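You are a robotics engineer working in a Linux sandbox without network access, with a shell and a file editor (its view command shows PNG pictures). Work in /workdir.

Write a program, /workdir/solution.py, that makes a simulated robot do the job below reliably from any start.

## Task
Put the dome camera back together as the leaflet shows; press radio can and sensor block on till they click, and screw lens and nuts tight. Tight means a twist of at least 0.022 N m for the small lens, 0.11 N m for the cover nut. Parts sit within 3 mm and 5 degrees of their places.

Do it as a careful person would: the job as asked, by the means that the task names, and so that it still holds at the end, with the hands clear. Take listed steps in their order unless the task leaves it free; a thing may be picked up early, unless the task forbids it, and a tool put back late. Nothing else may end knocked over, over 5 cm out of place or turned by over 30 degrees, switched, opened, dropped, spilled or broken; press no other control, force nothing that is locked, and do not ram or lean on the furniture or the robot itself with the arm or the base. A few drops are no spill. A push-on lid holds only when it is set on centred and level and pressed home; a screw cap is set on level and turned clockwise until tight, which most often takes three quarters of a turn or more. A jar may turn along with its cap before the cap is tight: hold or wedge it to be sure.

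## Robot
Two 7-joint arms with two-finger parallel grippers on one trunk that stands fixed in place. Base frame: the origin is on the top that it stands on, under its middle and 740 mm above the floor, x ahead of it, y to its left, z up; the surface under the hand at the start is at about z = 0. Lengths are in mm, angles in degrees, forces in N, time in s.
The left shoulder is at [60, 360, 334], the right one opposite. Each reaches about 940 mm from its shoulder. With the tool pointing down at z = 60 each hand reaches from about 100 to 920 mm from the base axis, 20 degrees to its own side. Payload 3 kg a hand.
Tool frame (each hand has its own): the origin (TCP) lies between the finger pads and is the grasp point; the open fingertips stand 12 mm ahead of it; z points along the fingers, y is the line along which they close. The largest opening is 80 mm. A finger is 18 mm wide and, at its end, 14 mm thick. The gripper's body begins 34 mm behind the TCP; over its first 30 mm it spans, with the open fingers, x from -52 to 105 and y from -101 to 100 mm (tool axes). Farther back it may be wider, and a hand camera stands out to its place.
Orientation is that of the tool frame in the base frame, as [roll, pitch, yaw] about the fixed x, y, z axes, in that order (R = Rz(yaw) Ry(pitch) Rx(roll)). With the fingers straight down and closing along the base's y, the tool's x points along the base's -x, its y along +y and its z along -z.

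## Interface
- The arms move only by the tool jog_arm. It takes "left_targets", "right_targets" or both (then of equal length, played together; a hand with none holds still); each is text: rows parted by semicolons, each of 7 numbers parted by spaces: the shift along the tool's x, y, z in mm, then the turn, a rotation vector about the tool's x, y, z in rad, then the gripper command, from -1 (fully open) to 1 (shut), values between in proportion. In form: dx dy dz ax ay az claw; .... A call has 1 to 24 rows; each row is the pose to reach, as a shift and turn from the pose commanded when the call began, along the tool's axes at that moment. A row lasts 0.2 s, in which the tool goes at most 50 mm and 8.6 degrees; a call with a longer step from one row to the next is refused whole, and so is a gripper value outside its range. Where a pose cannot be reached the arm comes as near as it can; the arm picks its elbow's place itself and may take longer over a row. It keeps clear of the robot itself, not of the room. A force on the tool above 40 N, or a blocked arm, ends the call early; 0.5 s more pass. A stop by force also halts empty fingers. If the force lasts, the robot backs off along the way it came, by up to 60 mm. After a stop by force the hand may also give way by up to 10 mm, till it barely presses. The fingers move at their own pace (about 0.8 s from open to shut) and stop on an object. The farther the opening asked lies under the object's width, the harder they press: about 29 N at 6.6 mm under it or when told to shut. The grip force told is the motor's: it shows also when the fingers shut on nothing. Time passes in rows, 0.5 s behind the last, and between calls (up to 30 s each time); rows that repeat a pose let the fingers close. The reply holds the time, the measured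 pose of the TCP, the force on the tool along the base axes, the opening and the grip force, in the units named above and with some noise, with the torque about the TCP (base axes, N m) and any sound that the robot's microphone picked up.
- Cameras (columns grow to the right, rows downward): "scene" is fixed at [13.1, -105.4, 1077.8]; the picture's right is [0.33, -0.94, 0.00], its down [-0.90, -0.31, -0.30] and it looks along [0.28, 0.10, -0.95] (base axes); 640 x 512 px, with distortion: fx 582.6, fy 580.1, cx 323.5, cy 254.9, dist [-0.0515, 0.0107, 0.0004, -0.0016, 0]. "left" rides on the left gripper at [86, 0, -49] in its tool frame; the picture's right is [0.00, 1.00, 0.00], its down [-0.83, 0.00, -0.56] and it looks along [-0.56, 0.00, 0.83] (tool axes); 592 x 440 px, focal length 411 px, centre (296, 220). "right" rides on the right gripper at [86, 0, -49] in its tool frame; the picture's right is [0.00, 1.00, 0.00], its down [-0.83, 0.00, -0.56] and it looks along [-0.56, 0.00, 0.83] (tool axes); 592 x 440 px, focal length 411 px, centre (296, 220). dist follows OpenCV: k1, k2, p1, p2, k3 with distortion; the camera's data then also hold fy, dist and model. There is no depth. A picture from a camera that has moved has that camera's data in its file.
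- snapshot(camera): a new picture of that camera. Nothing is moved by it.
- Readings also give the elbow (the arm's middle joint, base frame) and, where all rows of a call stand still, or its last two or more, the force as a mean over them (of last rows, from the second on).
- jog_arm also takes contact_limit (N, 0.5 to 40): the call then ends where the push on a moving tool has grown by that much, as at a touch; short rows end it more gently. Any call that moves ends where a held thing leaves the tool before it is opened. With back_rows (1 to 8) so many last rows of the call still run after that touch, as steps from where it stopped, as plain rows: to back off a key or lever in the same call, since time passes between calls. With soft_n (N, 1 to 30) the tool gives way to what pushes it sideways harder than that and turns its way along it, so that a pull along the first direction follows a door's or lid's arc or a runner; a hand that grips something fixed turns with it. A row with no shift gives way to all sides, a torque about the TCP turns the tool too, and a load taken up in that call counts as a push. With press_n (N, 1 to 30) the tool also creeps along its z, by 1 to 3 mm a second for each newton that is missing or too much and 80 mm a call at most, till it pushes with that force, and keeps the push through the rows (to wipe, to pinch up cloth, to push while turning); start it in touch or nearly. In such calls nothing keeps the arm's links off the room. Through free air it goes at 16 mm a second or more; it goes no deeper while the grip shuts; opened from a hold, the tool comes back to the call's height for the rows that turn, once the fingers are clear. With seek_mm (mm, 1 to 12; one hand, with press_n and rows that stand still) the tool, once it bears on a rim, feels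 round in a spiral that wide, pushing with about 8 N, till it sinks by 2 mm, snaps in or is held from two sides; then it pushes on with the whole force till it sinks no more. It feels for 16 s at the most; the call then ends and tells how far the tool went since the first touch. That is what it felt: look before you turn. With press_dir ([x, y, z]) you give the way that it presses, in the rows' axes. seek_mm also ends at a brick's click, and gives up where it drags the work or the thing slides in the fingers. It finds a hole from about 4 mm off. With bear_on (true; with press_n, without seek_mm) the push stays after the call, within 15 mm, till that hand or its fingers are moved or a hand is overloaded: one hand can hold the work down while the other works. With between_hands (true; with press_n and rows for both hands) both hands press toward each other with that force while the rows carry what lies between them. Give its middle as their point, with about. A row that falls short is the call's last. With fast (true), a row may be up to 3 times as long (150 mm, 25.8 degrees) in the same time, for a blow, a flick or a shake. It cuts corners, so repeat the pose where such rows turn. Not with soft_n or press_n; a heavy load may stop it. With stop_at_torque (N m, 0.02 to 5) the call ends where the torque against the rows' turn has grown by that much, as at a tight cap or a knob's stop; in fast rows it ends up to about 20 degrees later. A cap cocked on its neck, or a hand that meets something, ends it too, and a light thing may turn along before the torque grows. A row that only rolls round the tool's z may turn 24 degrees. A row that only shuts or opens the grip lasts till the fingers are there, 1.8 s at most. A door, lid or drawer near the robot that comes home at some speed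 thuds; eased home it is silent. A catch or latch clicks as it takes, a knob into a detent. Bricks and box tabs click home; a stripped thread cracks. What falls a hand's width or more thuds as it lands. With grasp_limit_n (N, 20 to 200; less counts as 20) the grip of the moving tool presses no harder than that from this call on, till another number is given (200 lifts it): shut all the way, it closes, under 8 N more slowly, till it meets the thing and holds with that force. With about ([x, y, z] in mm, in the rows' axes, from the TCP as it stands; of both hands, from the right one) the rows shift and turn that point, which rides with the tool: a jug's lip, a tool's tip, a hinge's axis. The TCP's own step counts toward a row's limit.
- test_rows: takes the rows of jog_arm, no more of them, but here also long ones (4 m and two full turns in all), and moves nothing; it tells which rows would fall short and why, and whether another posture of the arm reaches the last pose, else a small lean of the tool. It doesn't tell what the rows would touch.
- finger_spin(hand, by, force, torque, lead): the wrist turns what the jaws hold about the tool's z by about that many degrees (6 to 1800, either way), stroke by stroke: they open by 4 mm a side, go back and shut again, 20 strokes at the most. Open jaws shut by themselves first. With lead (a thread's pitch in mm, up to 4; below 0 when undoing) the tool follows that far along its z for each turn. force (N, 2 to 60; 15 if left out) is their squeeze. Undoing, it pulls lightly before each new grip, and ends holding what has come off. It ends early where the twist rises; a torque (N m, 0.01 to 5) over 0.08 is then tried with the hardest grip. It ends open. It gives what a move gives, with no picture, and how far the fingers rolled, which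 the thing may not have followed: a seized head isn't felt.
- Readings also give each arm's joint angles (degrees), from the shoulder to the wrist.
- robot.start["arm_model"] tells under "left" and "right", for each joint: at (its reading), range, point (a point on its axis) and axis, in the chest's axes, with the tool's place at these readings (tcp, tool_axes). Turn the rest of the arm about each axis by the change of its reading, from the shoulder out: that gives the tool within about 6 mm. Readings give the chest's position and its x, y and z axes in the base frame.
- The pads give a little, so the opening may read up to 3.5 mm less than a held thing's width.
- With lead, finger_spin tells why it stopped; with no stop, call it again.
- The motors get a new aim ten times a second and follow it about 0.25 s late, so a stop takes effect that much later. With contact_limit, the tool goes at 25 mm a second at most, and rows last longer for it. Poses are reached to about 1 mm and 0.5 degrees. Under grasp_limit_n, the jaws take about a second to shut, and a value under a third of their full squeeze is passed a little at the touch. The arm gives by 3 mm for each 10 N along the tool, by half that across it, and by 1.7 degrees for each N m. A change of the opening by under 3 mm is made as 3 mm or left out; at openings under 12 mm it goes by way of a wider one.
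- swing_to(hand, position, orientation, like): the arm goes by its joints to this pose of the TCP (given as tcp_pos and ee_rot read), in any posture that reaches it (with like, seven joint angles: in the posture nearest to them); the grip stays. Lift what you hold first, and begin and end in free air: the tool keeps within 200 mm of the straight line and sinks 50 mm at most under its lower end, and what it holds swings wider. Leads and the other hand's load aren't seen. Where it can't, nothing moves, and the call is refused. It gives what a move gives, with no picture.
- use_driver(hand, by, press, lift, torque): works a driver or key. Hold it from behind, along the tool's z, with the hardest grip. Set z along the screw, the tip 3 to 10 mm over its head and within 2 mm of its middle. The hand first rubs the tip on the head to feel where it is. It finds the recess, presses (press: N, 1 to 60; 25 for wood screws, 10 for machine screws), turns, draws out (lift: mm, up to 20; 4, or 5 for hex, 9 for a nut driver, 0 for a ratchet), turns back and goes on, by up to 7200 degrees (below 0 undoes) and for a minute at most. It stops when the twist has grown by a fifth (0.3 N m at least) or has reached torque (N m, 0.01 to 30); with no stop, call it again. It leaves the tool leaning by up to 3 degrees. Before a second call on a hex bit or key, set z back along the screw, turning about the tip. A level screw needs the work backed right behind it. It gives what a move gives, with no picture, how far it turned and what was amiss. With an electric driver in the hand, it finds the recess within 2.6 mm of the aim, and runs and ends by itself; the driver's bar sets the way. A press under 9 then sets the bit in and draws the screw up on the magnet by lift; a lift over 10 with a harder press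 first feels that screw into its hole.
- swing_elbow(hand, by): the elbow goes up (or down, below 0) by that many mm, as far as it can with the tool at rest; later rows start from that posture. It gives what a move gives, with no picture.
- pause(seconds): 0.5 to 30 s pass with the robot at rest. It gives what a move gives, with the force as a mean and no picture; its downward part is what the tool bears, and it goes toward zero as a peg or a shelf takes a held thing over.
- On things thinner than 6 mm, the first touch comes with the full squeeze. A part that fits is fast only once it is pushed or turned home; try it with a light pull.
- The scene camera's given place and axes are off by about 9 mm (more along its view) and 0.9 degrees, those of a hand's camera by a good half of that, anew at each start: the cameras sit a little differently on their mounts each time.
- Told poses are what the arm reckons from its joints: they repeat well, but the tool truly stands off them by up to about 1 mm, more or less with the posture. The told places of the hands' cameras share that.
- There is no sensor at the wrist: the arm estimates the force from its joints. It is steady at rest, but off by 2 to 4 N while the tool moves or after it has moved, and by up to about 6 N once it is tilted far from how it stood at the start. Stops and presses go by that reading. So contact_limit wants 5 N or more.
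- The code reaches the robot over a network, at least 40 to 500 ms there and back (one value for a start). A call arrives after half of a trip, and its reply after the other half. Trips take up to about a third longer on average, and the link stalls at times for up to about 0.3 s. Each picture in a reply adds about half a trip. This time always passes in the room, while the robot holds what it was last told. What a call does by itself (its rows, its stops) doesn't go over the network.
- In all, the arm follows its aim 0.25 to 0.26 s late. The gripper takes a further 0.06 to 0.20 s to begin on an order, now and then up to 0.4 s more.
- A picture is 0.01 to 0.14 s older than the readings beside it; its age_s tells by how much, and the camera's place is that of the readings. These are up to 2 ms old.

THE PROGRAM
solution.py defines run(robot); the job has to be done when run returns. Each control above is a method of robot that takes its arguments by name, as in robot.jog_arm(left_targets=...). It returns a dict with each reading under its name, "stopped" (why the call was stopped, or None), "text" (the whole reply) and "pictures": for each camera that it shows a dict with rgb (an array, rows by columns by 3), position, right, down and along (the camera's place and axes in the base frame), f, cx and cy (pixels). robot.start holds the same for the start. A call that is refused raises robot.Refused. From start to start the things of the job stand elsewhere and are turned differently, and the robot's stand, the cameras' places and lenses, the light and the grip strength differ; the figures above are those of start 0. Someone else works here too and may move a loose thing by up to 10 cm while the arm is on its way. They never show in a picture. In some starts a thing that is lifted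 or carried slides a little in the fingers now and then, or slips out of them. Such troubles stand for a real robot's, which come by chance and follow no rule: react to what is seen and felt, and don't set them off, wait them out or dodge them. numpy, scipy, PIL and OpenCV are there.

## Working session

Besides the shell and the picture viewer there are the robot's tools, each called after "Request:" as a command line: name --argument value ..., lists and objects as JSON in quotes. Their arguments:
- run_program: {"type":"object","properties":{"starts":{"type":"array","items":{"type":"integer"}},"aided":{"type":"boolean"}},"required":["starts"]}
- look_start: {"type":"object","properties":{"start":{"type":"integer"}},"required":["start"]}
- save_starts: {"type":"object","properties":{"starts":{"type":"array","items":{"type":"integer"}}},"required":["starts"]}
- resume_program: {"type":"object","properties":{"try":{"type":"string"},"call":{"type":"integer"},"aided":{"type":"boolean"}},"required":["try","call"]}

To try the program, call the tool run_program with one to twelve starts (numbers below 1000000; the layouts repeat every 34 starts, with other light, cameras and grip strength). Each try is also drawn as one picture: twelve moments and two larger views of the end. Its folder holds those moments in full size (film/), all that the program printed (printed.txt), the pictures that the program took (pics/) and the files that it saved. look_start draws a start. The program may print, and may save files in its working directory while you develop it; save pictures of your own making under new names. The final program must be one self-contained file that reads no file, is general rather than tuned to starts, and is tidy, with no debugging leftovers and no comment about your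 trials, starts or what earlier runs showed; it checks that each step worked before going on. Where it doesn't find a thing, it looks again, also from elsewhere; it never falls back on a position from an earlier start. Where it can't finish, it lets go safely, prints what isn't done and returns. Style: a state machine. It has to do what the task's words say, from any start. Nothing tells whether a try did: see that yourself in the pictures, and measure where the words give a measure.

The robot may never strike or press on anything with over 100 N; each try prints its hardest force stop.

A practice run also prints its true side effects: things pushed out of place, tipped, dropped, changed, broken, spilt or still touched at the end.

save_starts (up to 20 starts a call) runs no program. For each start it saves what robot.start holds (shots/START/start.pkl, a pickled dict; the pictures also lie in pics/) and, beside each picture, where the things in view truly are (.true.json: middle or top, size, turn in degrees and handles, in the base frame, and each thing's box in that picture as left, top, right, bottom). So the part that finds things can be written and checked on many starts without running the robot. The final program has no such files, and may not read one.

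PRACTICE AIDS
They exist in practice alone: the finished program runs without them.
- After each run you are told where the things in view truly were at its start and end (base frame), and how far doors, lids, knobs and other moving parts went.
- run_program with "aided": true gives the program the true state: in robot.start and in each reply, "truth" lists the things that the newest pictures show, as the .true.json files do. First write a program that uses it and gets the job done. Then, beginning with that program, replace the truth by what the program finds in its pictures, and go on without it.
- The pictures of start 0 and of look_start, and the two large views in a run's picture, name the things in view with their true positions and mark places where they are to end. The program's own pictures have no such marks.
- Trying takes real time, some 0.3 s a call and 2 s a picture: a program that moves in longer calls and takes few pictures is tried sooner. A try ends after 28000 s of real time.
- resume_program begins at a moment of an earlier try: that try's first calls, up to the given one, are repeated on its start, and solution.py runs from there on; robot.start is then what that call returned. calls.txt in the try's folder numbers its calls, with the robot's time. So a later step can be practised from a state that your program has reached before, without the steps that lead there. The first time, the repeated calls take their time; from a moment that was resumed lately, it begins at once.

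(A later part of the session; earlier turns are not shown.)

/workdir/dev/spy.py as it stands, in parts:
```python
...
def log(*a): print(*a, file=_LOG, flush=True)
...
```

Request:
run_program --starts '[1,4,14,22]' --aided true

```text
start 1: the program ran to its end; ended at 541 s after 346 calls; force stops 0; side effects: dm sensor is still touched; picture: runs/011_start1/film.png
truly, at the start (base frame, mm): power board middle [281.0, -15.0, 15.0], turned -42.0 degrees; desiccant block middle [195.0, 84.0, 14.0], turned -162.0 degrees; small loudspeaker middle [444.0, -151.0, 14.0], turned -47.0 degrees; brass spacer middle [183.0, -147.0, 10.0], turned -170.0 degrees; brass spacer middle [154.0, 71.0, 10.0], turned -160.0 degrees; brass spacer middle [291.0, 213.0, 18.0], turned 43.0 degrees; camera mainboard middle [339.0, 100.0, 20.0], turned -90.0 degrees; infrared ring middle [245.0, -290.0, 18.0], turned -90.0 degrees; lens hood middle [310.0, -399.0, 13.0], turned -122.0 degrees; black liner middle [385.0, -300.0, 20.0], turned -90.0 degrees; clear bubble middle [466.0, -291.0, 27.0], turned -100.0 degrees; dome cover middle [462.0, -500.0, 30.0], turned 119.0 degrees; radio can middle [367.0, -27.0, 14.0], turned -124.0 degrees; sensor block middle [471.0, 63.0, 19.0], turned -63.0 degrees; small lens middle [337.0, 211.0, 17.0], turned -22.0 degrees; cover nut middle [149.0, -246.0, 7.0], turned -133.0 degrees
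truly, at the end (base frame, mm): small loudspeaker middle [262.0, -155.0, 20.0], turned -54.0 degrees; brass spacer middle [265.0, -204.0, 24.0], turned 103.0 degrees; brass spacer middle [265.0, -105.0, 24.0], turned -27.0 degrees; camera mainboard middle [308.0, -155.0, 39.0], turned -90.0 degrees; infrared ring middle [245.0, -290.0, 18.0], turned -90.0 degrees; lens hood middle [310.0, -399.0, 13.0], turned -122.0 degrees; black liner middle [385.0, -300.0, 20.0], turned -90.0 degrees; clear bubble middle [466.0, -291.0, 27.0], turned -100.0 degrees; dome cover middle [462.0, -500.0, 30.0], turned 119.0 degrees; radio can middle [367.0, -27.0, 14.0], turned -124.0 degrees; sensor block middle [299.0, -155.0, 49.0], turned -90.0 degrees; cover nut middle [149.0, -246.0, 7.0], turned -133.0 degrees; cover nut middle [299.0, -554.0, 15.0], turned -113.0 degrees; cover nut middle [275.0, -462.0, 15.0], turned 146.0 degrees; dome base middle [300.0, -155.0, 38.0], turned -90.0 degrees; green kit board middle [355.0, -155.0, 10.0], turned -90.0 degrees
Setback in click sensor block : the sensor block did not click home
Not done: sensor block
Not done: radio can
Not done: small lens
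Not done: infrared ring
Not done: lens hood
Not done: black liner
Not done: clear bubble
Not done: dome cover
Not done: cover nut
Not done: cover nut
Not done: cover nut
done 7, calls 346, pics 59, clock 541, real 768

start 4: the program ran to its end; ended at 375 s after 189 calls; force stops 0; side effects: dm radio is still touched; picture: runs/011_start4/film.png
truly, at the start (base frame, mm): power board middle [198.0, 98.0, 15.0], turned -173.0 degrees; desiccant block middle [180.0, -167.0, 10.0], turned 172.0 degrees; small loudspeaker middle [412.0, 6.0, 14.0], turned 2.0 degrees; brass spacer middle [249.0, 191.0, 18.0], turned -175.0 degrees; brass spacer middle [117.0, 196.0, 10.0], turned 151.0 degrees; brass spacer middle [294.0, 330.0, 18.0], turned -114.0 degrees; camera mainboard middle [339.0, 200.0, 20.0], turned -90.0 degrees; infrared ring middle [245.0, -190.0, 18.0], turned -90.0 degrees; lens hood middle [310.0, -190.0, 13.0], turned -90.0 degrees; black liner middle [385.0, -200.0, 20.0], turned -90.0 degrees; clear bubble middle [471.0, -143.0, 27.0], turned -123.0 degrees; dome cover middle [420.0, -414.0, 30.0], turned 160.0 degrees; radio can middle [463.0, -10.0, 14.0], turned -137.0 degrees; sensor block middle [459.0, 138.0, 19.0], turned 100.0 degrees; small lens middle [430.0, 188.0, 17.0], turned 27.0 degrees; cover nut middle [273.0, -280.0, 15.0], turned 42.0 degrees
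truly, at the end (base frame, mm): power board middle [198.0, 98.0, 15.0], turned -173.0 degrees; desiccant block middle [444.0, 3.0, 14.0], turned -71.0 degrees; small loudspeaker middle [263.0, -55.0, 20.0], turned 26.0 degrees; brass spacer middle [249.0, 191.0, 18.0], turned -175.0 degrees; brass spacer middle [117.0, 196.0, 10.0], turned 151.0 degrees; brass spacer middle [294.0, 330.0, 18.0], turned -114.0 degrees; camera mainboard middle [339.0, 200.0, 20.0], turned -90.0 degrees; infrared ring middle [245.0, -190.0, 18.0], turned -90.0 degrees; lens hood middle [310.0, -190.0, 13.0], turned -90.0 degrees; dome cover middle [420.0, -414.0, 30.0], turned 160.0 degrees; radio can middle [464.0, -12.0, 14.0], turned -137.0 degrees; sensor block middle [459.0, 138.0, 19.0], turned 100.0 degrees; small lens middle [430.0, 188.0, 17.0], turned 26.0 degrees; cover nut middle [273.0, -280.0, 15.0], turned 42.0 degrees; cover nut middle [101.0, -201.0, 7.0], turned -85.0 degrees; green kit board middle [355.0, -55.0, 10.0], turned -90.0 degrees
Setback in pick desiccant block : the right hand was stopped: stopped in row 2 (right hand): the force on the tool changed by as much as was asked; the commanded pose now lies on the r
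Setback in pick desiccant block : the right hand was stopped: stopped in row 4 (right hand): the force on the tool changed by as much as was asked; the commanded pose now lies on the r
Setback in pick desiccant block : the right hand was stopped: stopped in row 4 (right hand): the force on the tool changed by as much as was asked; the commanded pose now lies on the r
Not done: desiccant block
Not done: power board
Not done: brass spacer
Not done: brass spacer
Not done: brass spacer
Not done: mainboard
Not done: sensor block
Not done: radio can
Not done: small lens
Not done: infrared ring
Not done: lens hood
Not done: black liner
Not done: clear bubble
Not done: dome cover
Not done: cover nut
Not done: cover nut
Not done: cover nut
done 1, calls 189, pics 36, clock 375, real 494

start 14: the program ran to its end; ended at 245 s after 116 calls; force stops 0; side effects: dm dryer is still touched; picture: runs/011_start14/film.png
truly, at the start (base frame, mm): power board middle [141.0, 165.0, 7.0], turned -124.0 degrees; desiccant block middle [110.0, 87.0, 6.0], turned -42.0 degrees; small loudspeaker middle [415.0, -89.0, 14.0], turned 138.0 degrees; brass spacer middle [174.0, -203.0, 10.0], turned 10.0 degrees; brass spacer middle [173.0, -34.0, 10.0], turned -79.0 degrees; brass spacer middle [206.0, 250.0, 18.0], turned 118.0 degrees; camera mainboard middle [339.0, 150.0, 20.0], turned -90.0 degrees; infrared ring middle [245.0, -240.0, 18.0], turned -90.0 degrees; lens hood middle [317.0, 7.0, 13.0], turned -5.0 degrees; black liner middle [385.0, -250.0, 20.0], turned -90.0 degrees; clear bubble middle [475.0, -178.0, 27.0], turned 96.0 degrees; dome cover middle [439.0, -446.0, 30.0], turned 138.0 degrees; radio can middle [499.0, 82.0, 14.0], turned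 -86.0 degrees; sensor block middle [466.0, -22.0, 19.0], turned -158.0 degrees; small lens middle [487.0, 171.0, 17.0], turned 109.0 degrees; cover nut middle [284.0, -318.0, 15.0], turned 164.0 degrees
truly, at the end (base frame, mm): power board middle [141.0, 165.0, 7.0], turned -124.0 degrees; desiccant block middle [111.0, 87.0, 88.0], turned -42.0 degrees; small loudspeaker middle [262.0, -105.0, 20.0], turned 130.0 degrees; brass spacer middle [174.0, -203.0, 10.0], turned 10.0 degrees; brass spacer middle [173.0, -34.0, 10.0], turned -79.0 degrees; brass spacer middle [206.0, 250.0, 18.0], turned 118.0 degrees; infrared ring middle [245.0, -240.0, 18.0], turned -90.0 degrees; black liner middle [385.0, -250.0, 20.0], turned -90.0 degrees; clear bubble middle [475.0, -178.0, 27.0], turned 96.0 degrees; dome cover middle [439.0, -446.0, 30.0], turned 138.0 degrees; radio can middle [499.0, 82.0, 14.0], turned -86.0 degrees; sensor block middle [466.0, -22.0, 19.0], turned -158.0 degrees; small lens middle [487.0, 171.0, 17.0], turned 109.0 degrees; cover nut middle [284.0, -318.0, 15.0], turned 164.0 degrees; cover nut middle [192.0, -90.0, 15.0], turned 119.0 degrees; dome base middle [300.0, -105.0, 38.0], turned -90.0 degrees
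Setback in carry desiccant block : swing_to was refused: it found no way there; nothing moved
Not done: desiccant block
Not done: power board
Not done: brass spacer
Not done: brass spacer
Not done: brass spacer
Not done: mainboard
Not done: sensor block
Not done: radio can
Not done: small lens
Not done: infrared ring
Not done: lens hood
Not done: black liner
Not done: clear bubble
Not done: dome cover
Not done: cover nut
Not done: cover nut
Not done: cover nut
done 1, calls 115, pics 26, clock 244, real 341

start 22: the program ran to its end; ended at 542 s after 340 calls; force stops 0; side effects: dm sensor is still touched; picture: runs/011_start22/film.png
truly, at the start (base frame, mm): power board middle [157.0, 183.0, 7.0], turned -114.0 degrees; desiccant block middle [276.0, 52.0, 14.0], turned -111.0 degrees; small loudspeaker middle [477.0, 94.0, 14.0], turned -92.0 degrees; brass spacer middle [176.0, -122.0, 10.0], turned -117.0 degrees; brass spacer middle [201.0, 109.0, 18.0], turned -7.0 degrees; brass spacer middle [219.0, 272.0, 18.0], turned -30.0 degrees; camera mainboard middle [339.0, 200.0, 20.0], turned -90.0 degrees; infrared ring middle [245.0, -190.0, 18.0], turned -90.0 degrees; lens hood middle [518.0, -314.0, 13.0], turned 160.0 degrees; black liner middle [385.0, -200.0, 20.0], turned -90.0 degrees; clear bubble middle [466.0, -139.0, 27.0], turned 1.0 degrees; dome cover middle [384.0, -403.0, 30.0], turned 21.0 degrees; radio can middle [403.0, 88.0, 14.0], turned 140.0 degrees; sensor block middle [443.0, -48.0, 19.0], turned -45.0 degrees; small lens middle [366.0, 286.0, 17.0], turned 30.0 degrees; cover nut middle [114.0, -136.0, 7.0], turned -114.0 degrees
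truly, at the end (base frame, mm): power board middle [315.0, -35.0, 24.0], turned -90.0 degrees; desiccant block middle [315.0, -91.0, 20.0], turned -90.0 degrees; brass spacer middle [361.0, -55.0, 24.0], turned -80.0 degrees; brass spacer middle [266.0, -105.0, 24.0], turned -23.0 degrees; camera mainboard middle [310.0, -55.0, 39.0], turned -90.0 degrees; radio can middle [403.0, 88.0, 14.0], turned 140.0 degrees; sensor block middle [301.0, -55.0, 49.0], turned 0.0 degrees; small lens middle [366.0, 286.0, 17.0], turned 30.0 degrees; cover nut middle [114.0, -136.0, 7.0], turned -114.0 degrees; dome base middle [300.0, -55.0, 38.0], turned -90.0 degrees; green kit board middle [355.0, -55.0, 10.0], turned -90.0 degrees; dome camera leaflet middle [625.0, -55.0, 133.0], turned -90.0 degrees
Setback in pick desiccant block : the fingers did not close on the desiccant block
Setback in click sensor block : the sensor block did not click home
Not done: sensor block
Not done: radio can
Not done: small lens
Not done: infrared ring
Not done: lens hood
Not done: black liner
Not done: clear bubble
Not done: dome cover
Not done: cover nut
Not done: cover nut
Not done: cover nut
done 7, calls 340, pics 59, clock 542, real 774
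```

```bash
cd /workdir/runs; awk '/^CHOOSE/{f=1} f' 011_start1/log.txt | sed -E "s/\{'stopped': '(.{0,40})[^}]*/{\1/; s/\{'seconds': 0.5\}//" | cut -c1-200 | awk 'NR<=48'; echo ...; grep -E "^  cal|^  base" 011_start*/log.txt | cut -c1-170
```

```text
CHOOSE [loudspeaker] real 230
INSPECT [loudspeaker] real 230
  #70 163.9 swing r  p[ 464.6 -138.   112.3] r[-179.8, -22.2, -150.2] F[-0.2, -2.9, -1.0] T[0.2, -0.12, -0.04] g80.0/0.1 
  #71 165.0 pause r  p[ 464.7 -138.   112.7] r[-179.9, -22.2, -150.3] F[-0.3, -2.7, -1.0] T[0.18, -0.15, -0.03] g80.0/0.0 
  PIC v021
  identify loudspeaker 1 [ 444.33 -150.24    8.  ] y0.0 t0.0 1.38
  recognised True loudspeaker [ 444.33 -150.24    8.  ] y0.0 t0.0 1.38
  plan ('left', True, 27.5, 12, array([ 444.33, -150.24,   25.7 ]), array([ 0.,  0., -1.]), 19, array([ 262.37, -154.27,   31.7 ]), array([ 0.,  0., -1.]))
APPROACH [loudspeaker] real 241
  #73 169.7 swing r  p[ 277.9 -207.4  839.1] r[-179.9, 34.9, -145.0] F[-0.6, -0.3, 0.0] T[0.05, 0.09, -0.07] g80.0/0.0 
  #74 173.3 swing l  p[ 445.5 -149.7   92.6] r[180.0, 0.2, 44.9] F[1.1, -0.2, 0.9] T[-0.01, 0.05, 0.21] g80.0/0.1 
  #75 174.4 pause l  p[ 445.5 -149.7   92.6] r[180.0, 0.2, 44.9] F[1.1, -0.1, 0.9] T[-0.02, 0.05, 0.2] g80.0/0.1 
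  PIC v022
  recognised False loudspeaker [ 444.78 -150.52    8.  ] y0.1 t0.0 0.0
CHOOSE [loudspeaker] real 252
SEARCH [loudspeaker] real 252
  #77 178.5 swing l  p[276.7 208.6 840.6] r[-179.9, 34.8, 144.9] F[-0.3, 1.4, 0.6] T[-0.12, -0.11, -0.01] g80.0/0.1 
  #78 181.6 swing r  p[ 482.  -128.9  241.6] r[-180.0, -34.2, -149.9] F[0.7, -2.1, -0.2] T[0.03, 0.12, -0.22] g80.0/0.0 
  #79 182.7 pause r  p[ 482.  -128.9  241.4] r[-180.0, -34.3, -149.9] F[0.7, -2.0, -0.2] T[0.03, 0.11, -0.21] g80.0/0.0 
  PIC v023
  loose [('blalin', 386, -299, 0, 1.62), ('maimai', 330, 101, 0, 1.32), ('powboa', 281, -14, 0, 1.09), ('senblo', 471, 64, 0, 1.18), ('desblo', 195, 85, 0, 1.17), ('infrin', 246, -292, 0, 1.09), ('cle
CHOOSE [loudspeaker] real 266
INSPECT [loudspeaker] real 266
  #81 190.5 swing r  p[458.2 -53.8 112.5] r[-179.8, -22.1, -150.1] F[0.5, 0.0, -0.9] T[-0.28, 0.07, -0.01] g80.0/0.0 
  #82 191.6 pause r  p[458.3 -53.9 112.8] r[-179.9, -22.0, -150.1] F[0.3, -0.2, -0.8] T[-0.25, 0.04, 0.0] g80.0/0.2 
  PIC v024
  identify loudspeaker 1 [437.85 -66.44   8.  ] y-28.0 t0.0 1.38
  recognised True loudspeaker [437.85 -66.44   8.  ] y-28.0 t0.0 1.38
  plan ('left', True, 27.5, 11, array([437.85, -66.44,  25.7 ]), array([ 0.,  0., -1.]), 19, array([ 262.37, -154.27,   31.7 ]), array([ 0.,  0., -1.]))
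APPROACH [loudspeaker] real 275
  #84 195.8 swing r  p[ 276.3 -208.3  840.5] r[-179.7, 35.1, -144.8] F[-1.3, -0.9, 0.8] T[0.16, 0.08, -0.05] g80.0/0.1 
  #85 199.2 swing l  p[438.3 -66.   93.3] r[-180.0, 0.0, 137.2] F[0.5, 1.3, 0.8] T[-0.13, -0.02, -0.02] g80.0/0.0 
  #86 200.3 pause l  p[438.3 -66.   93.2] r[-180.0, 0.0, 137.2] F[0.5, 1.4, 0.7] T[-0.13, -0.03, -0.02] g80.0/0.2 
  PIC v025
  recognised True loudspeaker [438.17 -66.97   8.02] y-28.0 t0.0 1.24
  plan ('left', True, 27.5, 1, array([438.17, -66.97,  25.72]), array([ 0.,  0., -1.]), 11, array([ 262.37, -154.27,   31.7 ]), array([ 0.,  0., -1.]))
PICK [loudspeaker] real 284
  #88 201.7 jog_a l  p[437.9 -66.9  91.6] r[-180.0, 0.0, 136.6] F[-0.2, 1.3, 0.6] T[-0.06, -0.04, 0.05] g80.0/0.1 
  #89 202.9 jog_a l  p[438.8 -67.5  52.3] r[180.0, 0.0, 137.0] F[-1.4, 0.8, 1.8] T[-0.12, -0.16, 0.05] g37.4/0.0 
  #90 204.5 jog_a l {'contact_limit': 6.0} p[438.2 -66.8  31.6] r[180.0, 0.0, 137.0] F[0.1, 0.2, 0.7] T[-0.07, -0.08, 0.07] g37.4/0.0 
  #91 205.5 jog_a l {'contact_limit': 6.0} p[437.7 -66.6  24.6] r[180.0, 0.0, 137.0] F[-0.5, -0.3, 1.1] T[0.0, -0.16, 0.11] g37.4/0.0 
  #92 206.6 pause l  p[437.7 -66.7  24.8] r[180.0, 0.0, 137.0] F[-0.5, -0.3, 1.1] T[0.01, -0.17, 0.1] g37.4/0.0 
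  #93 207.8 jog_a l  p[437.7 -66.7  24.7] r[180.0, 0.0, 137.0] F[-0.4, -0.3, 1.1] T[0.0, -0.17, 0.11] g26.9/31.3 
  #94 209.0 jog_a l  p[437.6 -66.7  35. ] r[180.0, 0.0, 137.0] F[-1.7, 0.5, -1.5] T[-0.14, -0.17, -0.07] g26.9/30.9 
  #95 210.2 jog_a l  p[437.8 -66.   99.4] r[180.0, 0.0, 137.0] F[-0.2, 0.3, -0.2] T[0.0, -0.15, 0.0] g26.9/31.1 
CARRY [loudspeaker] real 296
  #96 211.5 swing l  p[ 262.7 -154.2  100.9] r[179.8, -0.2, 134.9] F[0.3, 1.2, -0.3] T[-0.09, 0.04, 0.08] g26.9/31.0 
ALIGN [loudspeaker] real 298
...
011_start1/log.txt:  base 0.667969822883606 [ 288.61 -142.87    8.  ]
011_start1/log.txt:  cal [ 89.01   3.39 -50.1 ] [ 0.47 -0.61 -0.21] [ 300.37 -154.34    7.68] y-0.1 t0.0 0.79
011_start1/log.txt:  cal [ 87.49   0.28 -47.7 ] [-0.    0.45  0.2 ] [ 300.39 -154.35    7.75] y-0.1 t0.0 0.79
011_start14/log.txt:  base 0.5685706734657288 [299.  -98.8   8. ]
011_start14/log.txt:  cal [ 90.93   2.79 -48.13] [-0.02  0.35  0.36] [ 300.48 -103.27    8.17] y-0.1 t0.0 0.8
011_start14/log.txt:  cal [ 75.5    4.09 -42.  ] [ 0.07  0.23 -0.65] [ 300.72 -103.35    7.81] y-0.1 t0.0 0.8
011_start22/log.txt:  base 0.6990838646888733 [292.97 -62.49   8.  ]
011_start22/log.txt:  cal [ 85.5   -5.12 -48.15] [ 0.03  0.22 -0.66] [299.47 -54.68   8.98] y0.4 t0.0 0.79
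011_start22/log.txt:  cal [ 86.75   1.69 -51.97] [-0.41 -0.35 -0.54] [299.69 -54.17   8.01] y0.1 t0.0 0.8
011_start4/log.txt:  base 0.7296496629714966 [316.41 -50.55   8.  ]
011_start4/log.txt:  cal [ 89.25   0.12 -53.88] [ 0.01  0.21 -0.93] [299.44 -54.66   9.18] y0.4 t0.0 0.77
011_start4/log.txt:  cal [ 77.53   2.58 -43.57] [-0.61  0.01  0.36] [299.05 -54.84   7.73] y-0.5 t0.0 0.7
```

```bash
cd /workdir/runs; for s in 1 22; do awk '/^ALIGN/{f=1} /^RELEASE|^RECOVER/{f=0} f' 011_start$s/log.txt | sed -E "s/\{'stopped': '(.{0,20})[^}]*/{\1/; s/\{'seconds': 0.5\}//; s/ r\[[^]]*\]//; s/ T\[[^]]*\]//" | grep -vE "pause|PIC" | awk '/^ALIGN/{n=0} {n++} !(/jog_a/ && n<7)' | cut -c1-260; done
```

```text
ALIGN [loudspeaker] real 298
   fit loudspeaker d [ 0.01  0.02 -0.01] [-0.   -0.01 -0.  ] [ 262.35 -154.02   27.29] y-30.2 t0.2 sup 0.68 n134
   fit dome base d [ 0.39 -0.38  0.03] [0. 0. 0.] [ 300.76 -154.72    8.03] y-0.1 t0.0 sup 0.53 n614
INSERT [loudspeaker] real 307
  #104 219.4 jog_a l {'contact_limit': 6.0} p[ 262.8 -154.6   31.9] F[-2.0, 1.5, 1.4] g26.7/31.5 {'stopped': "stopped in row 3 (left hand): the force on the tool changed by as much as was asked; the commanded pose now lies on the row's line, as far along as th
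ALIGN [desiccant block] real 387
   fit desiccant block d [-0.    0.1  -0.16] [-0.    0.01  0.09] [ 314.86 -190.23   26.97] y-0.3 t0.1 sup 0.89 n77
   fit dome base d [0.22 0.41 0.16] [0.   0.   0.16] [ 300.99 -154.32    8.19] y0.1 t0.0 sup 0.59 n841
INSERT [desiccant block] real 396
  #156 291.2 jog_a l {'contact_limit': 6.0} p[ 314.8 -190.8   31.1] F[-0.8, 0.2, 1.7] g17.3/31.6 {'stopped': "stopped in row 2 (left hand): the force on the tool changed by as much as was asked; the commanded pose now lies on the row's line, as far along as th
ALIGN [power board] real 426
   fit power board d [ 0.    0.05 -0.19] [-0.   -0.    0.14] [ 313.89 -134.37   32.92] y90.0 t0.5 sup 0.76 n138
   fit dome base d [-0.82 -0.49  0.05] [ 0.    0.   -0.31] [ 300.17 -154.81    8.24] y-0.3 t0.0 sup 0.61 n792
INSERT [power board] real 436
  #185 325.0 jog_a l {'contact_limit': 6.0} p[ 314.2 -135.1   33.7] F[-1.0, 1.5, 2.0] g17.3/31.0 {'stopped': "stopped in row 3 (left hand): the force on the tool changed by as much as was asked; the commanded pose now lies on the row's line, as far along as th
ALIGN [brass spacer] real 480
   fit brass spacer d [-0.   -0.03 -0.2 ] [ 0. -0. -0.] [ 360.52 -155.14   77.25] y29.8 t0.2 sup 0.88 n72
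   fit dome base d [0.5  0.88 0.01] [0.   0.   0.13] [ 300.67 -153.92    8.25] y-0.1 t0.0 sup 0.68 n683
INSERT [brass spacer] real 490
  #218 365.2 jog_a l {'contact_limit': 6.0} p[ 361.8 -154.4   39.6] F[-1.1, -0.1, 2.5] g11.5/31.4 {'stopped': "stopped in row 15 (left hand): the force on the tool changed by as much as was asked; the commanded pose now lies on the row's line, as far along as 
ALIGN [brass spacer] real 542
   fit brass spacer d [-0.    0.1   0.06] [-0.  0. -0.] [ 265.4  -103.15   77.57] y-74.9 t0.1 sup 0.82 n80
   fit dome base d [-0.56 -0.36 -0.06] [ 0.    0.   -0.13] [ 300.11 -154.29    8.19] y-0.2 t0.0 sup 0.64 n741
INSERT [brass spacer] real 551
  #251 409.7 jog_a r {'contact_limit': 6.0} p[ 265.4 -103.7   39.5] F[-0.7, -1.3, 0.9] g11.5/31.3 {'stopped': "stopped in row 15 (right hand): the force on the tool changed by as much as was asked; the commanded pose now lies on the row's line, as far along as
ALIGN [brass spacer] real 607
   fit brass spacer d [ 0.    0.01 -0.12] [-0.  0. -0.] [ 265.18 -203.12   78.09] y-105.1 t0.2 sup 0.89 n82
   fit dome base d [ 0.48 -0.25  0.01] [0.   0.   0.17] [ 300.59 -154.54    8.2 ] y-0.1 t0.0 sup 0.61 n834
INSERT [brass spacer] real 617
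  #284 457.1 jog_a l {'contact_limit': 6.0} p[ 266.4 -204.6   39.8] F[-0.4, 0.6, 0.4] g12.2/30.9 {'stopped': "stopped in row 15 (left hand): the force on the tool changed by as much as was asked; the commanded pose now lies on the row's line, as far along as t
ALIGN [mainboard] real 679
   fit mainboard d [-0.03  0.1  -0.36] [-0.    0.    0.09] [ 300.9  -153.69   77.44] y-0.3 t0.1 sup 0.72 n434
   fit dome base d [-0.54  0.31 -0.  ] [ 0.    0.   -0.29] [ 300.05 -154.23    8.2 ] y-0.4 t0.0 sup 0.75 n419
INSERT [mainboard] real 690
  #315 503.8 jog_a l {'contact_limit': 6.0} p[ 299.9 -154.8   48.5] F[-1.3, 1.3, 2.8] g19.2/31.1 {'stopped': "stopped in row 10 (left hand): the force on the tool changed by as much as was asked; the commanded pose now lies on the row's line, as far along as t
ALIGN [sensor block] real 738
   fit sensor block d [ 0.    0.02 -0.06] [-0.    0.    0.15] [ 299.7  -153.96   53.76] y-0.7 t0.2 sup 0.87 n123
   fit mainboard d [ 0.08  0.44 -0.03] [0.   0.   0.23] [ 299.93 -153.81   34.11] y-0.3 t0.0 sup 0.66 n321
INSERT [sensor block] real 747
  #344 536.7 jog_a l {'contact_limit': 6.0} p[ 300.9 -153.7   55.7] F[-1.1, 0.7, 3.6] g27.4/30.8 {'stopped': "stopped in row 4 (left hand): the force on the tool changed by as much as was asked; the commanded pose now lies on the row's line, as far along as th
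CLICK [sensor block] real 751
  #345 539.3 jog_a l {'press_n': 28.0} p[ 301.  -154.7   54.3] F[-4.5, 7.5, 28.0] g27.4/31.1 {'heard': 'snap'}
  #346 540.9 jog_a l {'press_n': 3} p[ 300.5 -154.2   54.3] F[1.3, 0.5, 2.5] g27.4/30.7 
  SETBACK the sensor block did not click home
ALIGN [loudspeaker] real 266
   fit loudspeaker d [ 0.   -0.32 -0.15] [ 0.   -0.01 -0.  ] [261.27 -55.34  27.63] y-29.5 t0.0 sup 0.71 n141
   fit dome base d [-0.31  0.09  0.04] [ 0.    0.   -0.07] [299.16 -54.59   8.04] y0.3 t0.0 sup 0.58 n642
INSERT [loudspeaker] real 275
  #93 194.1 jog_a l {'contact_limit': 6.0} p[261.5 -54.6  32.2] F[-0.8, -0.4, 0.7] g26.4/33.4 {'stopped': "stopped in row 3 (left hand): the force on the tool changed by as much as was asked; the commanded pose now lies on the row's line, as far along as the t
ALIGN [desiccant block] real 361
   fit desiccant block d [ 0.   -0.09  0.18] [-0.   -0.   -0.02] [313.93 -90.12  25.59] y-179.7 t0.1 sup 0.71 n81
   fit dome base d [ 0.72 -0.15 -0.04] [ 0.    0.   -0.23] [299.88 -54.74   8.  ] y0.1 t0.0 sup 0.59 n822
INSERT [desiccant block] real 371
  #146 268.8 jog_a r {'contact_limit': 6.0} p[314.9 -91.   30.7] F[-2.2, -1.2, 0.3] g17.2/33.5 {'stopped': "stopped in row 2 (right hand): the force on the tool changed by as much as was asked; the commanded pose now lies on the row's line, as far along as the
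ALIGN [power board] real 404
   fit power board d [-0.01 -0.12  0.06] [ 0.   0.  -0.1] [313.6  -34.12  31.99] y90.1 t0.2 sup 0.74 n145
   fit dome base d [-0.17  0.3  -0.03] [0.   0.   0.11] [299.71 -54.44   7.98] y0.2 t0.0 sup 0.53 n941
INSERT [power board] real 412
  #175 304.8 jog_a r {'contact_limit': 6.0} p[313.8 -34.7  32.2] F[-1.3, -0.9, 4.5] g17.2/34.1 
ALIGN [brass spacer] real 462
   fit brass spacer d [-0.   -0.29 -0.24] [-0.  0.  0.] [360.47 -53.85  77.48] y45.1 t0.4 sup 0.77 n81
   fit dome base d [-0.26 -0.8   0.04] [0.   0.   0.26] [299.45 -55.25   8.02] y0.4 t0.0 sup 0.73 n625
INSERT [brass spacer] real 474
  #208 352.3 jog_a l {'contact_limit': 6.0} p[359.8 -54.6  39. ] F[0.2, 0.3, 0.8] g11.6/34.1 {'stopped': "stopped in row 15 (left hand): the force on the tool changed by as much as was asked; the commanded pose now lies on the row's line, as far along as the t
ALIGN [brass spacer] real 529
   fit brass spacer d [-0.   -0.04 -0.75] [-0.  0.  0.] [264.38  -5.51  77.01] y0.7 t0.4 sup 0.80 n67
   fit dome base d [0.26 0.61 0.01] [ 0.    0.   -0.21] [299.7  -54.64   8.03] y0.2 t0.0 sup 0.64 n717
INSERT [brass spacer] real 537
  #241 399.3 jog_a r {'contact_limit': 6.0} p[264.2  -4.9  39.2] F[-2.5, -0.7, -0.5] g11.2/33.5 {'stopped': "stopped in row 15 (right hand): the force on the tool changed by as much as was asked; the commanded pose now lies on the row's line, as far along as t
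ALIGN [brass spacer] real 589
   fit brass spacer d [-0.   -0.19 -0.37] [-0.  0.  0.] [ 264.61 -104.77   77.01] y-29.5 t0.3 sup 0.82 n82
   fit dome base d [-0.18  0.28 -0.03] [0.  0.  0.1] [299.52 -54.35   8.  ] y0.3 t0.0 sup 0.68 n714
INSERT [brass spacer] real 598
  #273 441.0 jog_a r {'contact_limit': 6.0} p[ 264.8 -104.6   39.1] F[-0.6, -1.3, -1.3] g12.0/34.1 {'stopped': "stopped in row 15 (right hand): the force on the tool changed by as much as was asked; the commanded pose now lies on the row's line, as far along a
ALIGN [mainboard] real 678
   fit mainboard d [-0.09 -0.11 -0.71] [-0.    0.07 -0.03] [299.81 -54.58  77.18] y0.7 t0.4 sup 0.69 n413
   fit dome base d [ 0.32 -0.57 -0.  ] [ 0.    0.   -0.18] [299.84 -54.92   8.  ] y0.1 t0.0 sup 0.69 n482
INSERT [mainboard] real 687
  #307 501.4 jog_a r {'contact_limit': 6.0} p[299.4 -54.9  48.8] F[-1.2, 0.4, -1.9] g19.2/33.8 {'stopped': "stopped in row 10 (right hand): the force on the tool changed by as much as was asked; the commanded pose now lies on the row's line, as far along as th
ALIGN [sensor block] real 737
   fit sensor block d [-0.   -0.09 -0.05] [-0.    0.   -0.02] [300.61 -54.81  53.73] y90.3 t0.2 sup 0.85 n151
   fit mainboard d [ 0.09 -0.08 -0.03] [0.  0.  0.4] [300.41 -54.99  33.93] y0.4 t0.0 sup 0.67 n329
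INSERT [sensor block] real 748
  #336 536.0 jog_a r {'contact_limit': 6.0} p[299.9 -54.3  55.5] F[-1.1, -2.1, -1.6] g27.2/34.0 {'stopped': "stopped in row 4 (right hand): the force on the tool changed by as much as was asked; the commanded pose now lies on the row's line, as far along as th
CLICK [sensor block] real 752
  #337 538.6 jog_a r {'press_n': 28.0} p[300.4 -54.   54.6] F[-9.4, -6.6, 27.3] g27.2/34.1 
  #338 540.3 jog_a r {'press_n': 3} p[300.4 -54.1  54.7] F[-3.1, -3.1, 4.7] g27.2/33.9 
  SETBACK the sensor block did not click home
```

```bash
cd /workdir/runs; cat > ../dev/lg.sh <<'E'
#!/bin/bash
# lg.sh dir from-regex to-regex
awk -v a="$2" -v b="$3" '$0~a{f=1} f&&b!=""&&$0~b{print;exit} f' /workdir/runs/$1/log.txt | sed -E "s/'stopped': ['\"](stopped in row [0-9]+)? ?(\([a-z ]*\))?:? ?(.{0,45})[^}]*(, 'heard'[^}]*)\}/STOP \3 \4}/; s/'stopped': ['\"](stopped in row [0-9]+)? ?(\([a-z ]*\))?:? ?(.{0,45})[^}]*/STOP \3/; s/\{'seconds': 0.5\}//; s/array//g; s/'contact_limit'/cl/" | grep -v "pause" | if [ -z "$FULL" ]; then sed -E "s/ r\[[^]]*\]//; s/ T\[[^]]*\]//"; else cat; fi | cut -c1-${W:-210}
E
chmod +x ../dev/lg.sh; grep -h "#336\|#344" 011_start22/log.txt 011_start1/log.txt | grep contact_lim; grep -c heard 011*/log.txt; ../dev/lg.sh 011_start22 'INSPECT .desic' 'CHOOSE'; ../dev/lg.sh 011_start14 'INSPECT .desic' 'RECOVER' | tail -12;  ../dev/lg.sh 011_start4 'INSPECT .desic' 'RECOVER'
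```

```text
  #336 536.0 jog_a r {'contact_limit': 6.0} p[299.9 -54.3  55.5] r[-179.7, -0.2, -89.7] F[-1.1, -2.1, -1.6] T[0.12, 0.02, -0.11] g27.2/34.0 {'stopped': "stopped in row 4 (right hand): the force on the tool changed by as much as was asked; the commanded pose now lies on the row's line, as far along as the tool got", 'heard': 'snap', 'stopped in row 4 (right hand)': "the force on the tool changed by as much as was asked; the commanded pose now lies on the row's line, as far along as the tool got"}
  #344 536.7 jog_a l {'contact_limit': 6.0} p[ 300.9 -153.7   55.7] r[179.9, -0.2, -179.9] F[-1.1, 0.7, 3.6] T[-0.08, -0.34, 0.15] g27.4/30.8 {'stopped': "stopped in row 4 (left hand): the force on the tool changed by as much as was asked; the commanded pose now lies on the row's line, as far along as the tool got", 'stopped in row 4 (left hand)': "the force on the tool changed by as much as was asked; the commanded pose now lies on the row's line, as far along as the tool got"}
011_start1/log.txt:1
011_start14/log.txt:0
011_start22/log.txt:1
011_start4/log.txt:0
INSPECT [desiccant block] real 289
  #100 204.8 swing l  p[276.1 209.2 838.9] F[-0.6, 0.3, -0.1] g79.6/0.1 
  #101 207.4 swing r  p[285.8  72.7 116.8] F[-0.6, -0.8, -2.2] g80.0/0.1 
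  PIC v025
  identify desiccant block 1 [275.5  52.5   8. ] y159.4 t0.0 1.19
  recognised True desiccant block [275.5  52.5   8. ] y159.4 t0.0 1.19
  plan ('right', False, np.float64(30.0), 24, ([275.5,  52.5,  27. ]), ([ 0.,  0., -1.]), 5, ([451.47,  37.32,  27.  ]), ([ 0.,  0., -1.]))
APPROACH [desiccant block] real 299
  #104 211.9 swing r  p[274.3  52.9  93. ] F[-1.5, 0.2, 0.1] g80.0/0.1 
  PIC v026
  recognised True desiccant block [275.64  52.54   8.  ] y159.4 t0.0 1.27
  plan ('right', False, np.float64(30.0), 18, ([275.64,  52.54,  27.  ]), ([ 0.,  0., -1.]), 3, ([451.47,  37.32,  27.  ]), ([ 0.,  0., -1.]))
PICK [desiccant block] real 303
  #107 214.5 jog_a r  p[275.7  52.3  92.4] F[-0.2, -1.1, -1.2] g80.0/0.1 
  #108 215.7 jog_a r  p[275.9  52.7  53.1] F[-1.7, 0.8, -0.1] g40.0/0.0 
  #109 217.4 jog_a r {cl: 6.0} p[275.4  52.1  32.3] F[-1.1, -1.1, 0.9] g40.0/0.0 
  #110 218.5 jog_a r {cl: 6.0} p[275.8  52.4  27.8] F[-1.3, -1.4, 0.9] g40.0/0.1 
  #112 220.9 jog_a r  p[276.2  52.5  27.7] F[-0.6, -0.6, 1.5] g0.0/26.2 
  SETBACK the fingers did not close on the desiccant block
RECOVER [desiccant block] real 312
  #113 222.5 jog_a l  p[275.4 209.5 839.7] F[-0.2, 0.6, 0.2] g79.6/0.1 
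  #114 223.4 jog_a l  p[275.6 209.3 839.5] F[-0.3, 0.6, 0.1] g79.6/0.0 
  #115 224.5 jog_a r  p[276.2  52.5  27.7] F[-0.5, -0.7, 1.5] g10.0/0.0 
  #116 225.5 jog_a r  p[275.9  52.4  91.8] F[0.1, -0.8, -0.3] g10.0/0.1 
  #117 227.0 jog_a r  p[275.9  52.5  92.3] F[0.6, -1.2, -1.2] g80.0/0.1 
CHOOSE [desiccant block] real 317
PICK [desiccant block] real 328
  #108 234.4 jog_a l  p[110.6  88.6  91.8] F[-1.4, -0.4, 0.7] g80.1/0.0 {'head pan, tilt': [-21.7, 64.1]}
  #109 236.1 jog_a l  p[110.3  88.1  43.4] F[-2.1, 0.4, -0.8] g27.5/0.0 {'head pan, tilt': [-21.7, 64.1]}
  #110 237.9 jog_a l {cl: 6.0} p[110.4  88.5  23.7] F[-2.8, 0.7, -0.2] g27.5/0.1 {'head pan, tilt': [-21.7, 64.1]}
  #111 239.2 jog_a l {cl: 6.0} p[110.1  88.3  16.5] F[-1.4, 1.3, 2.1] g27.5/0.1 {'head pan, tilt': [-21.7, 64.1]}
  #113 241.7 jog_a l  p[109.8  88.3  16.6] F[-2.2, 1.3, 3.1] g17.2/37.0 {'head pan, tilt': [-21.7, 64.1]}
  #114 243.0 jog_a l  p[110.   88.6  26.7] F[-1.6, 1.9, 0.3] g17.2/37.0 {'head pan, tilt': [-21.7, 64.1]}
  #115 244.4 jog_a l  p[110.9  88.2  98.7] F[-2.8, 0.5, -1.3] g17.2/36.7 {'head pan, tilt': [-21.7, 64.1]}
CARRY [desiccant block] real 340
  !! swing_to swing_to was refused: it found no way there; nothing moved
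  SETBACK swing_to was refused: it found no way there; nothing moved
RECOVER [desiccant block] real 341
INSPECT [desiccant block] real 325
  #99 230.7 swing r  p[ 276.1 -207.3  839.8] F[-0.6, -1.7, -0.1] g79.7/0.1 
  #100 233.9 swing l  p[ 195.5 -177.2  114.7] F[0.0, -1.9, -1.1] g79.9/0.0 
  PIC v025
  identify desiccant block 1 [ 183.96 -168.01    7.85] y-95.9 t57.0 1.08
  #103 240.2 swing l  p[ 160.8 -167.8  113.5] F[1.7, 1.0, -1.0] g79.9/0.0 
  PIC v026
  identify desiccant block 2 [ 176.65 -166.55    4.88] y82.7 t29.7 1.02
  recognised True desiccant block [ 176.65 -166.55    4.88] y82.7 t29.7 1.02
  plan ('left', False, np.float64(30.1), 27, ([ 176.26, -166.44,   23.08]), ([-0.21,  0.03, -0.98]), 42, ([434.75,   9.46,  23.75]), ([ 0.15, -0.26, -0.95]))
APPROACH [desiccant block] real 341
  #106 245.3 swing l  p[ 175.4 -166.    92.2] F[-0.6, 0.8, -1.1] g79.9/0.0 
  PIC v027
  recognised True desiccant block [ 176.51 -166.5     5.14] y82.8 t31.4 1.0
  plan ('left', False, np.float64(30.1), 24, ([ 176.27, -166.41,   23.24]), ([-0.21,  0.03, -0.98]), 44, ([434.62,   9.69,  23.47]), ([ 0.17, -0.29, -0.94]))
PICK [desiccant block] real 347
  #109 248.4 jog_a l  p[ 176.  -165.8   93.3] F[-0.5, 1.3, -0.9] g79.9/0.1 
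  #110 249.9 jog_a l  p[ 176.9 -166.5   49.2] F[-1.0, -0.9, 0.3] g40.0/0.0 
  #111 251.8 jog_a l {cl: 6.0} p[ 176.1 -166.8   29.4] F[-0.3, 0.9, -1.4] g40.0/0.1 
  #112 253.2 jog_a l {cl: 6.0} p[ 176.1 -166.2   22.5] F[0.5, -0.4, -0.7] g40.0/0.0 
  #114 255.9 jog_a l  p[ 176.  -166.3   22.8] F[0.9, -0.9, -1.0] g29.3/25.4 
  #115 257.4 jog_a l  p[ 176.  -166.4   33. ] F[-2.0, -0.1, -2.3] g29.3/24.8 
  #116 258.9 jog_a l  p[ 176.1 -166.2  104.2] F[1.2, 0.3, -2.7] g29.3/24.8 
CARRY [desiccant block] real 359
  #117 261.2 swing l  p[ 408.8 -145.2  278.3] F[-1.0, -0.2, -1.4] g29.3/25.3 
  #118 263.1 swing l  p[433.9  10.1  96.3] F[0.3, -1.8, -2.1] g29.3/25.1 
SET_DOWN [desiccant block] real 365
  #119 264.6 jog_a l  p[434.6   9.9  38.1] F[1.4, -0.9, -2.0] g29.3/25.4 
  #120 266.4 jog_a l {cl: 5} p[434.7   9.7  27.2] F[0.2, -0.1, 0.9] g29.3/24.5 {STOP the force on the tool changed by as much as w}
  #121 267.7 jog_a l  p[434.7   9.7  27.2] F[0.3, -0.6, 0.4] g43.4/0.1 
  #122 269.2 jog_a l  p[434.2   9.5  39.1] F[1.5, 0.8, -2.8] g43.4/0.1 
  #123 270.6 jog_a l  p[434.6   9.9  93.8] F[1.8, -0.9, -0.8] g43.4/0.0 
  #124 272.1 jog_a l  p[434.7   9.9  93.6] F[1.2, -0.8, -0.9] g79.9/0.1 
INSPECT [desiccant block] real 374
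  #125 274.4 swing l  p[529.3 -49.2 287.5] F[0.7, -1.0, -3.2] g79.9/0.1 
  #126 275.9 swing l  p[457.6  -9.4 119.3] F[1.0, -1.8, -2.8] g79.9/0.1 
  PIC v028
  identify desiccant block 1 [440.77  -0.55  18.81] y-153.2 t98.0 1.27
  #129 281.5 swing l  p[421.5  -3.8 120.7] F[1.2, -0.3, -0.9] g79.9/0.1 
  PIC v029
  identify desiccant block 2 [434.32  10.12  16.79] y30.6 t88.2 1.2
  recognised True desiccant block [434.32  10.12  16.79] y30.6 t88.2 1.2
  plan ('left', False, np.float64(39.2), 40, ([439.78,   2.82,  24.29]), ([-0.31,  0.26, -0.91]), 33, ([437.81,   4.09,  29.28]), ([ 0.2 , -0.35, -0.91]))
APPROACH [desiccant block] real 386
  #132 287.5 swing l  p[439.    4.1  92.2] F[0.1, -0.5, -1.6] g79.9/0.1 
  PIC v030
  recognised True desiccant block [434.05  10.36  16.81] y31.4 t90.0 1.2
  plan ('left', False, np.float64(39.1), 30, ([439.63,   3.13,  24.12]), ([-0.31,  0.26, -0.91]), 30, ([437.81,   4.09,  29.34]), ([ 0.2 , -0.35, -0.91]))
PICK [desiccant block] real 392
  #135 290.6 jog_a l  p[439.5   2.7  93.9] F[-0.9, 0.2, -0.3] g79.9/0.1 
  #136 292.1 jog_a l  p[439.2   3.3  50.1] F[-0.4, -1.5, -0.4] g49.0/0.1 
  #137 294.0 jog_a l {cl: 6.0} p[439.8   2.7  30.2] F[0.7, 0.2, 0.0] g49.0/0.0 
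  #138 295.5 jog_a l {cl: 6.0} p[439.7   3.2  24.5] F[-1.1, 1.1, -0.9] g49.0/0.1 
  #140 298.6 jog_a l  p[439.7   3.1  24.5] F[-1.2, 1.0, -0.7] g31.0/25.0 
  #141 300.1 jog_a l  p[439.5   3.6  33.8] F[0.5, 0.1, -2.6] g31.0/25.1 
  #142 301.6 jog_a l  p[439.3   3.5  99.3] F[0.8, -0.6, -1.2] g31.0/24.4 
CARRY [desiccant block] real 404
  #143 303.4 swing l  p[523.1 -53.  268.6] F[-0.1, -1.4, -2.3] g31.0/25.3 
  #144 305.3 swing l  p[437.2   5.  102.8] F[0.1, 0.0, -1.0] g31.0/25.1 
SET_DOWN [desiccant block] real 408
  #145 306.8 jog_a l  p[437.    4.   42.5] F[0.8, 0.4, -0.8] g31.0/24.9 
  #146 308.9 jog_a l {cl: 5} p[438.1   3.8  29.7] F[0.1, 0.3, -0.2] g31.0/25.2 {STOP the force on the tool changed by as much as w}
  #147 310.3 jog_a l  p[438.    3.8  29.7] F[0.0, 0.2, -1.3] g44.8/0.0 
  #148 311.8 jog_a l  p[437.7   3.5  41.4] F[1.1, -0.8, -2.7] g44.8/0.0 
  #149 313.2 jog_a l  p[437.8   4.3  93.9] F[1.9, -0.7, -1.2] g44.8/0.0 
  #150 314.6 jog_a l  p[438.    4.2  93.9] F[2.0, -0.5, -1.2] g79.9/0.0 
INSPECT [desiccant block] real 418
  #151 318.3 swing l  p[274.6 209.1 838.6] F[3.0, 0.9, -1.1] g79.9/0.1 
  #152 322.1 swing r  p[458.9  13.  124.8] F[0.3, -0.2, 0.8] g79.7/0.0 
  PIC v031
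  identify desiccant block 1 [443.05   3.03   8.  ] y18.7 t0.0 1.18
  recognised True desiccant block [443.05   3.03   8.  ] y18.7 t0.0 1.18
  plan ('right', True, 18, 7, ([443.05,   3.03,  25.  ]), ([ 0.,  0., -1.]), 13, ([314.  , -91.02,  31.01]), ([ 0.,  0., -1.]))
APPROACH [desiccant block] real 428
  #155 327.1 swing r  p[442.4   3.8  92.7] F[1.2, -1.2, 0.5] g79.7/0.1 
  PIC v032
  recognised True desiccant block [443.18   2.83   8.01] y19.0 t0.0 1.24
  plan ('right', True, 18, 2, ([443.18,   2.83,  25.01]), ([ 0.,  0., -1.]), 8, ([314.  , -91.02,  31.01]), ([ 0.,  0., -1.]))
PICK [desiccant block] real 433
  #158 330.2 jog_a r  p[442.8   2.8  92.6] F[1.3, -1.6, 0.2] g79.7/0.1 
  #159 331.7 jog_a r  p[443.8   3.2  50.4] F[0.2, -0.1, 0.0] g28.3/0.0 
  #160 333.4 jog_a r {cl: 6.0} p[443.    3.3  32.4] F[-0.4, -1.0, 2.7] g28.3/0.7 
  #161 334.7 jog_a r {cl: 6.0} p[443.    3.1  32.4] F[-0.4, -1.4, 0.8] g28.3/0.0 {STOP the force on the tool changed by as much as w}
  SETBACK the right hand was stopped: stopped in row 2 (right hand): the force on the tool changed by as much as was asked; the commanded pose now lies on the row's line, as far along as the tool got
RECOVER [desiccant block] real 441
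```

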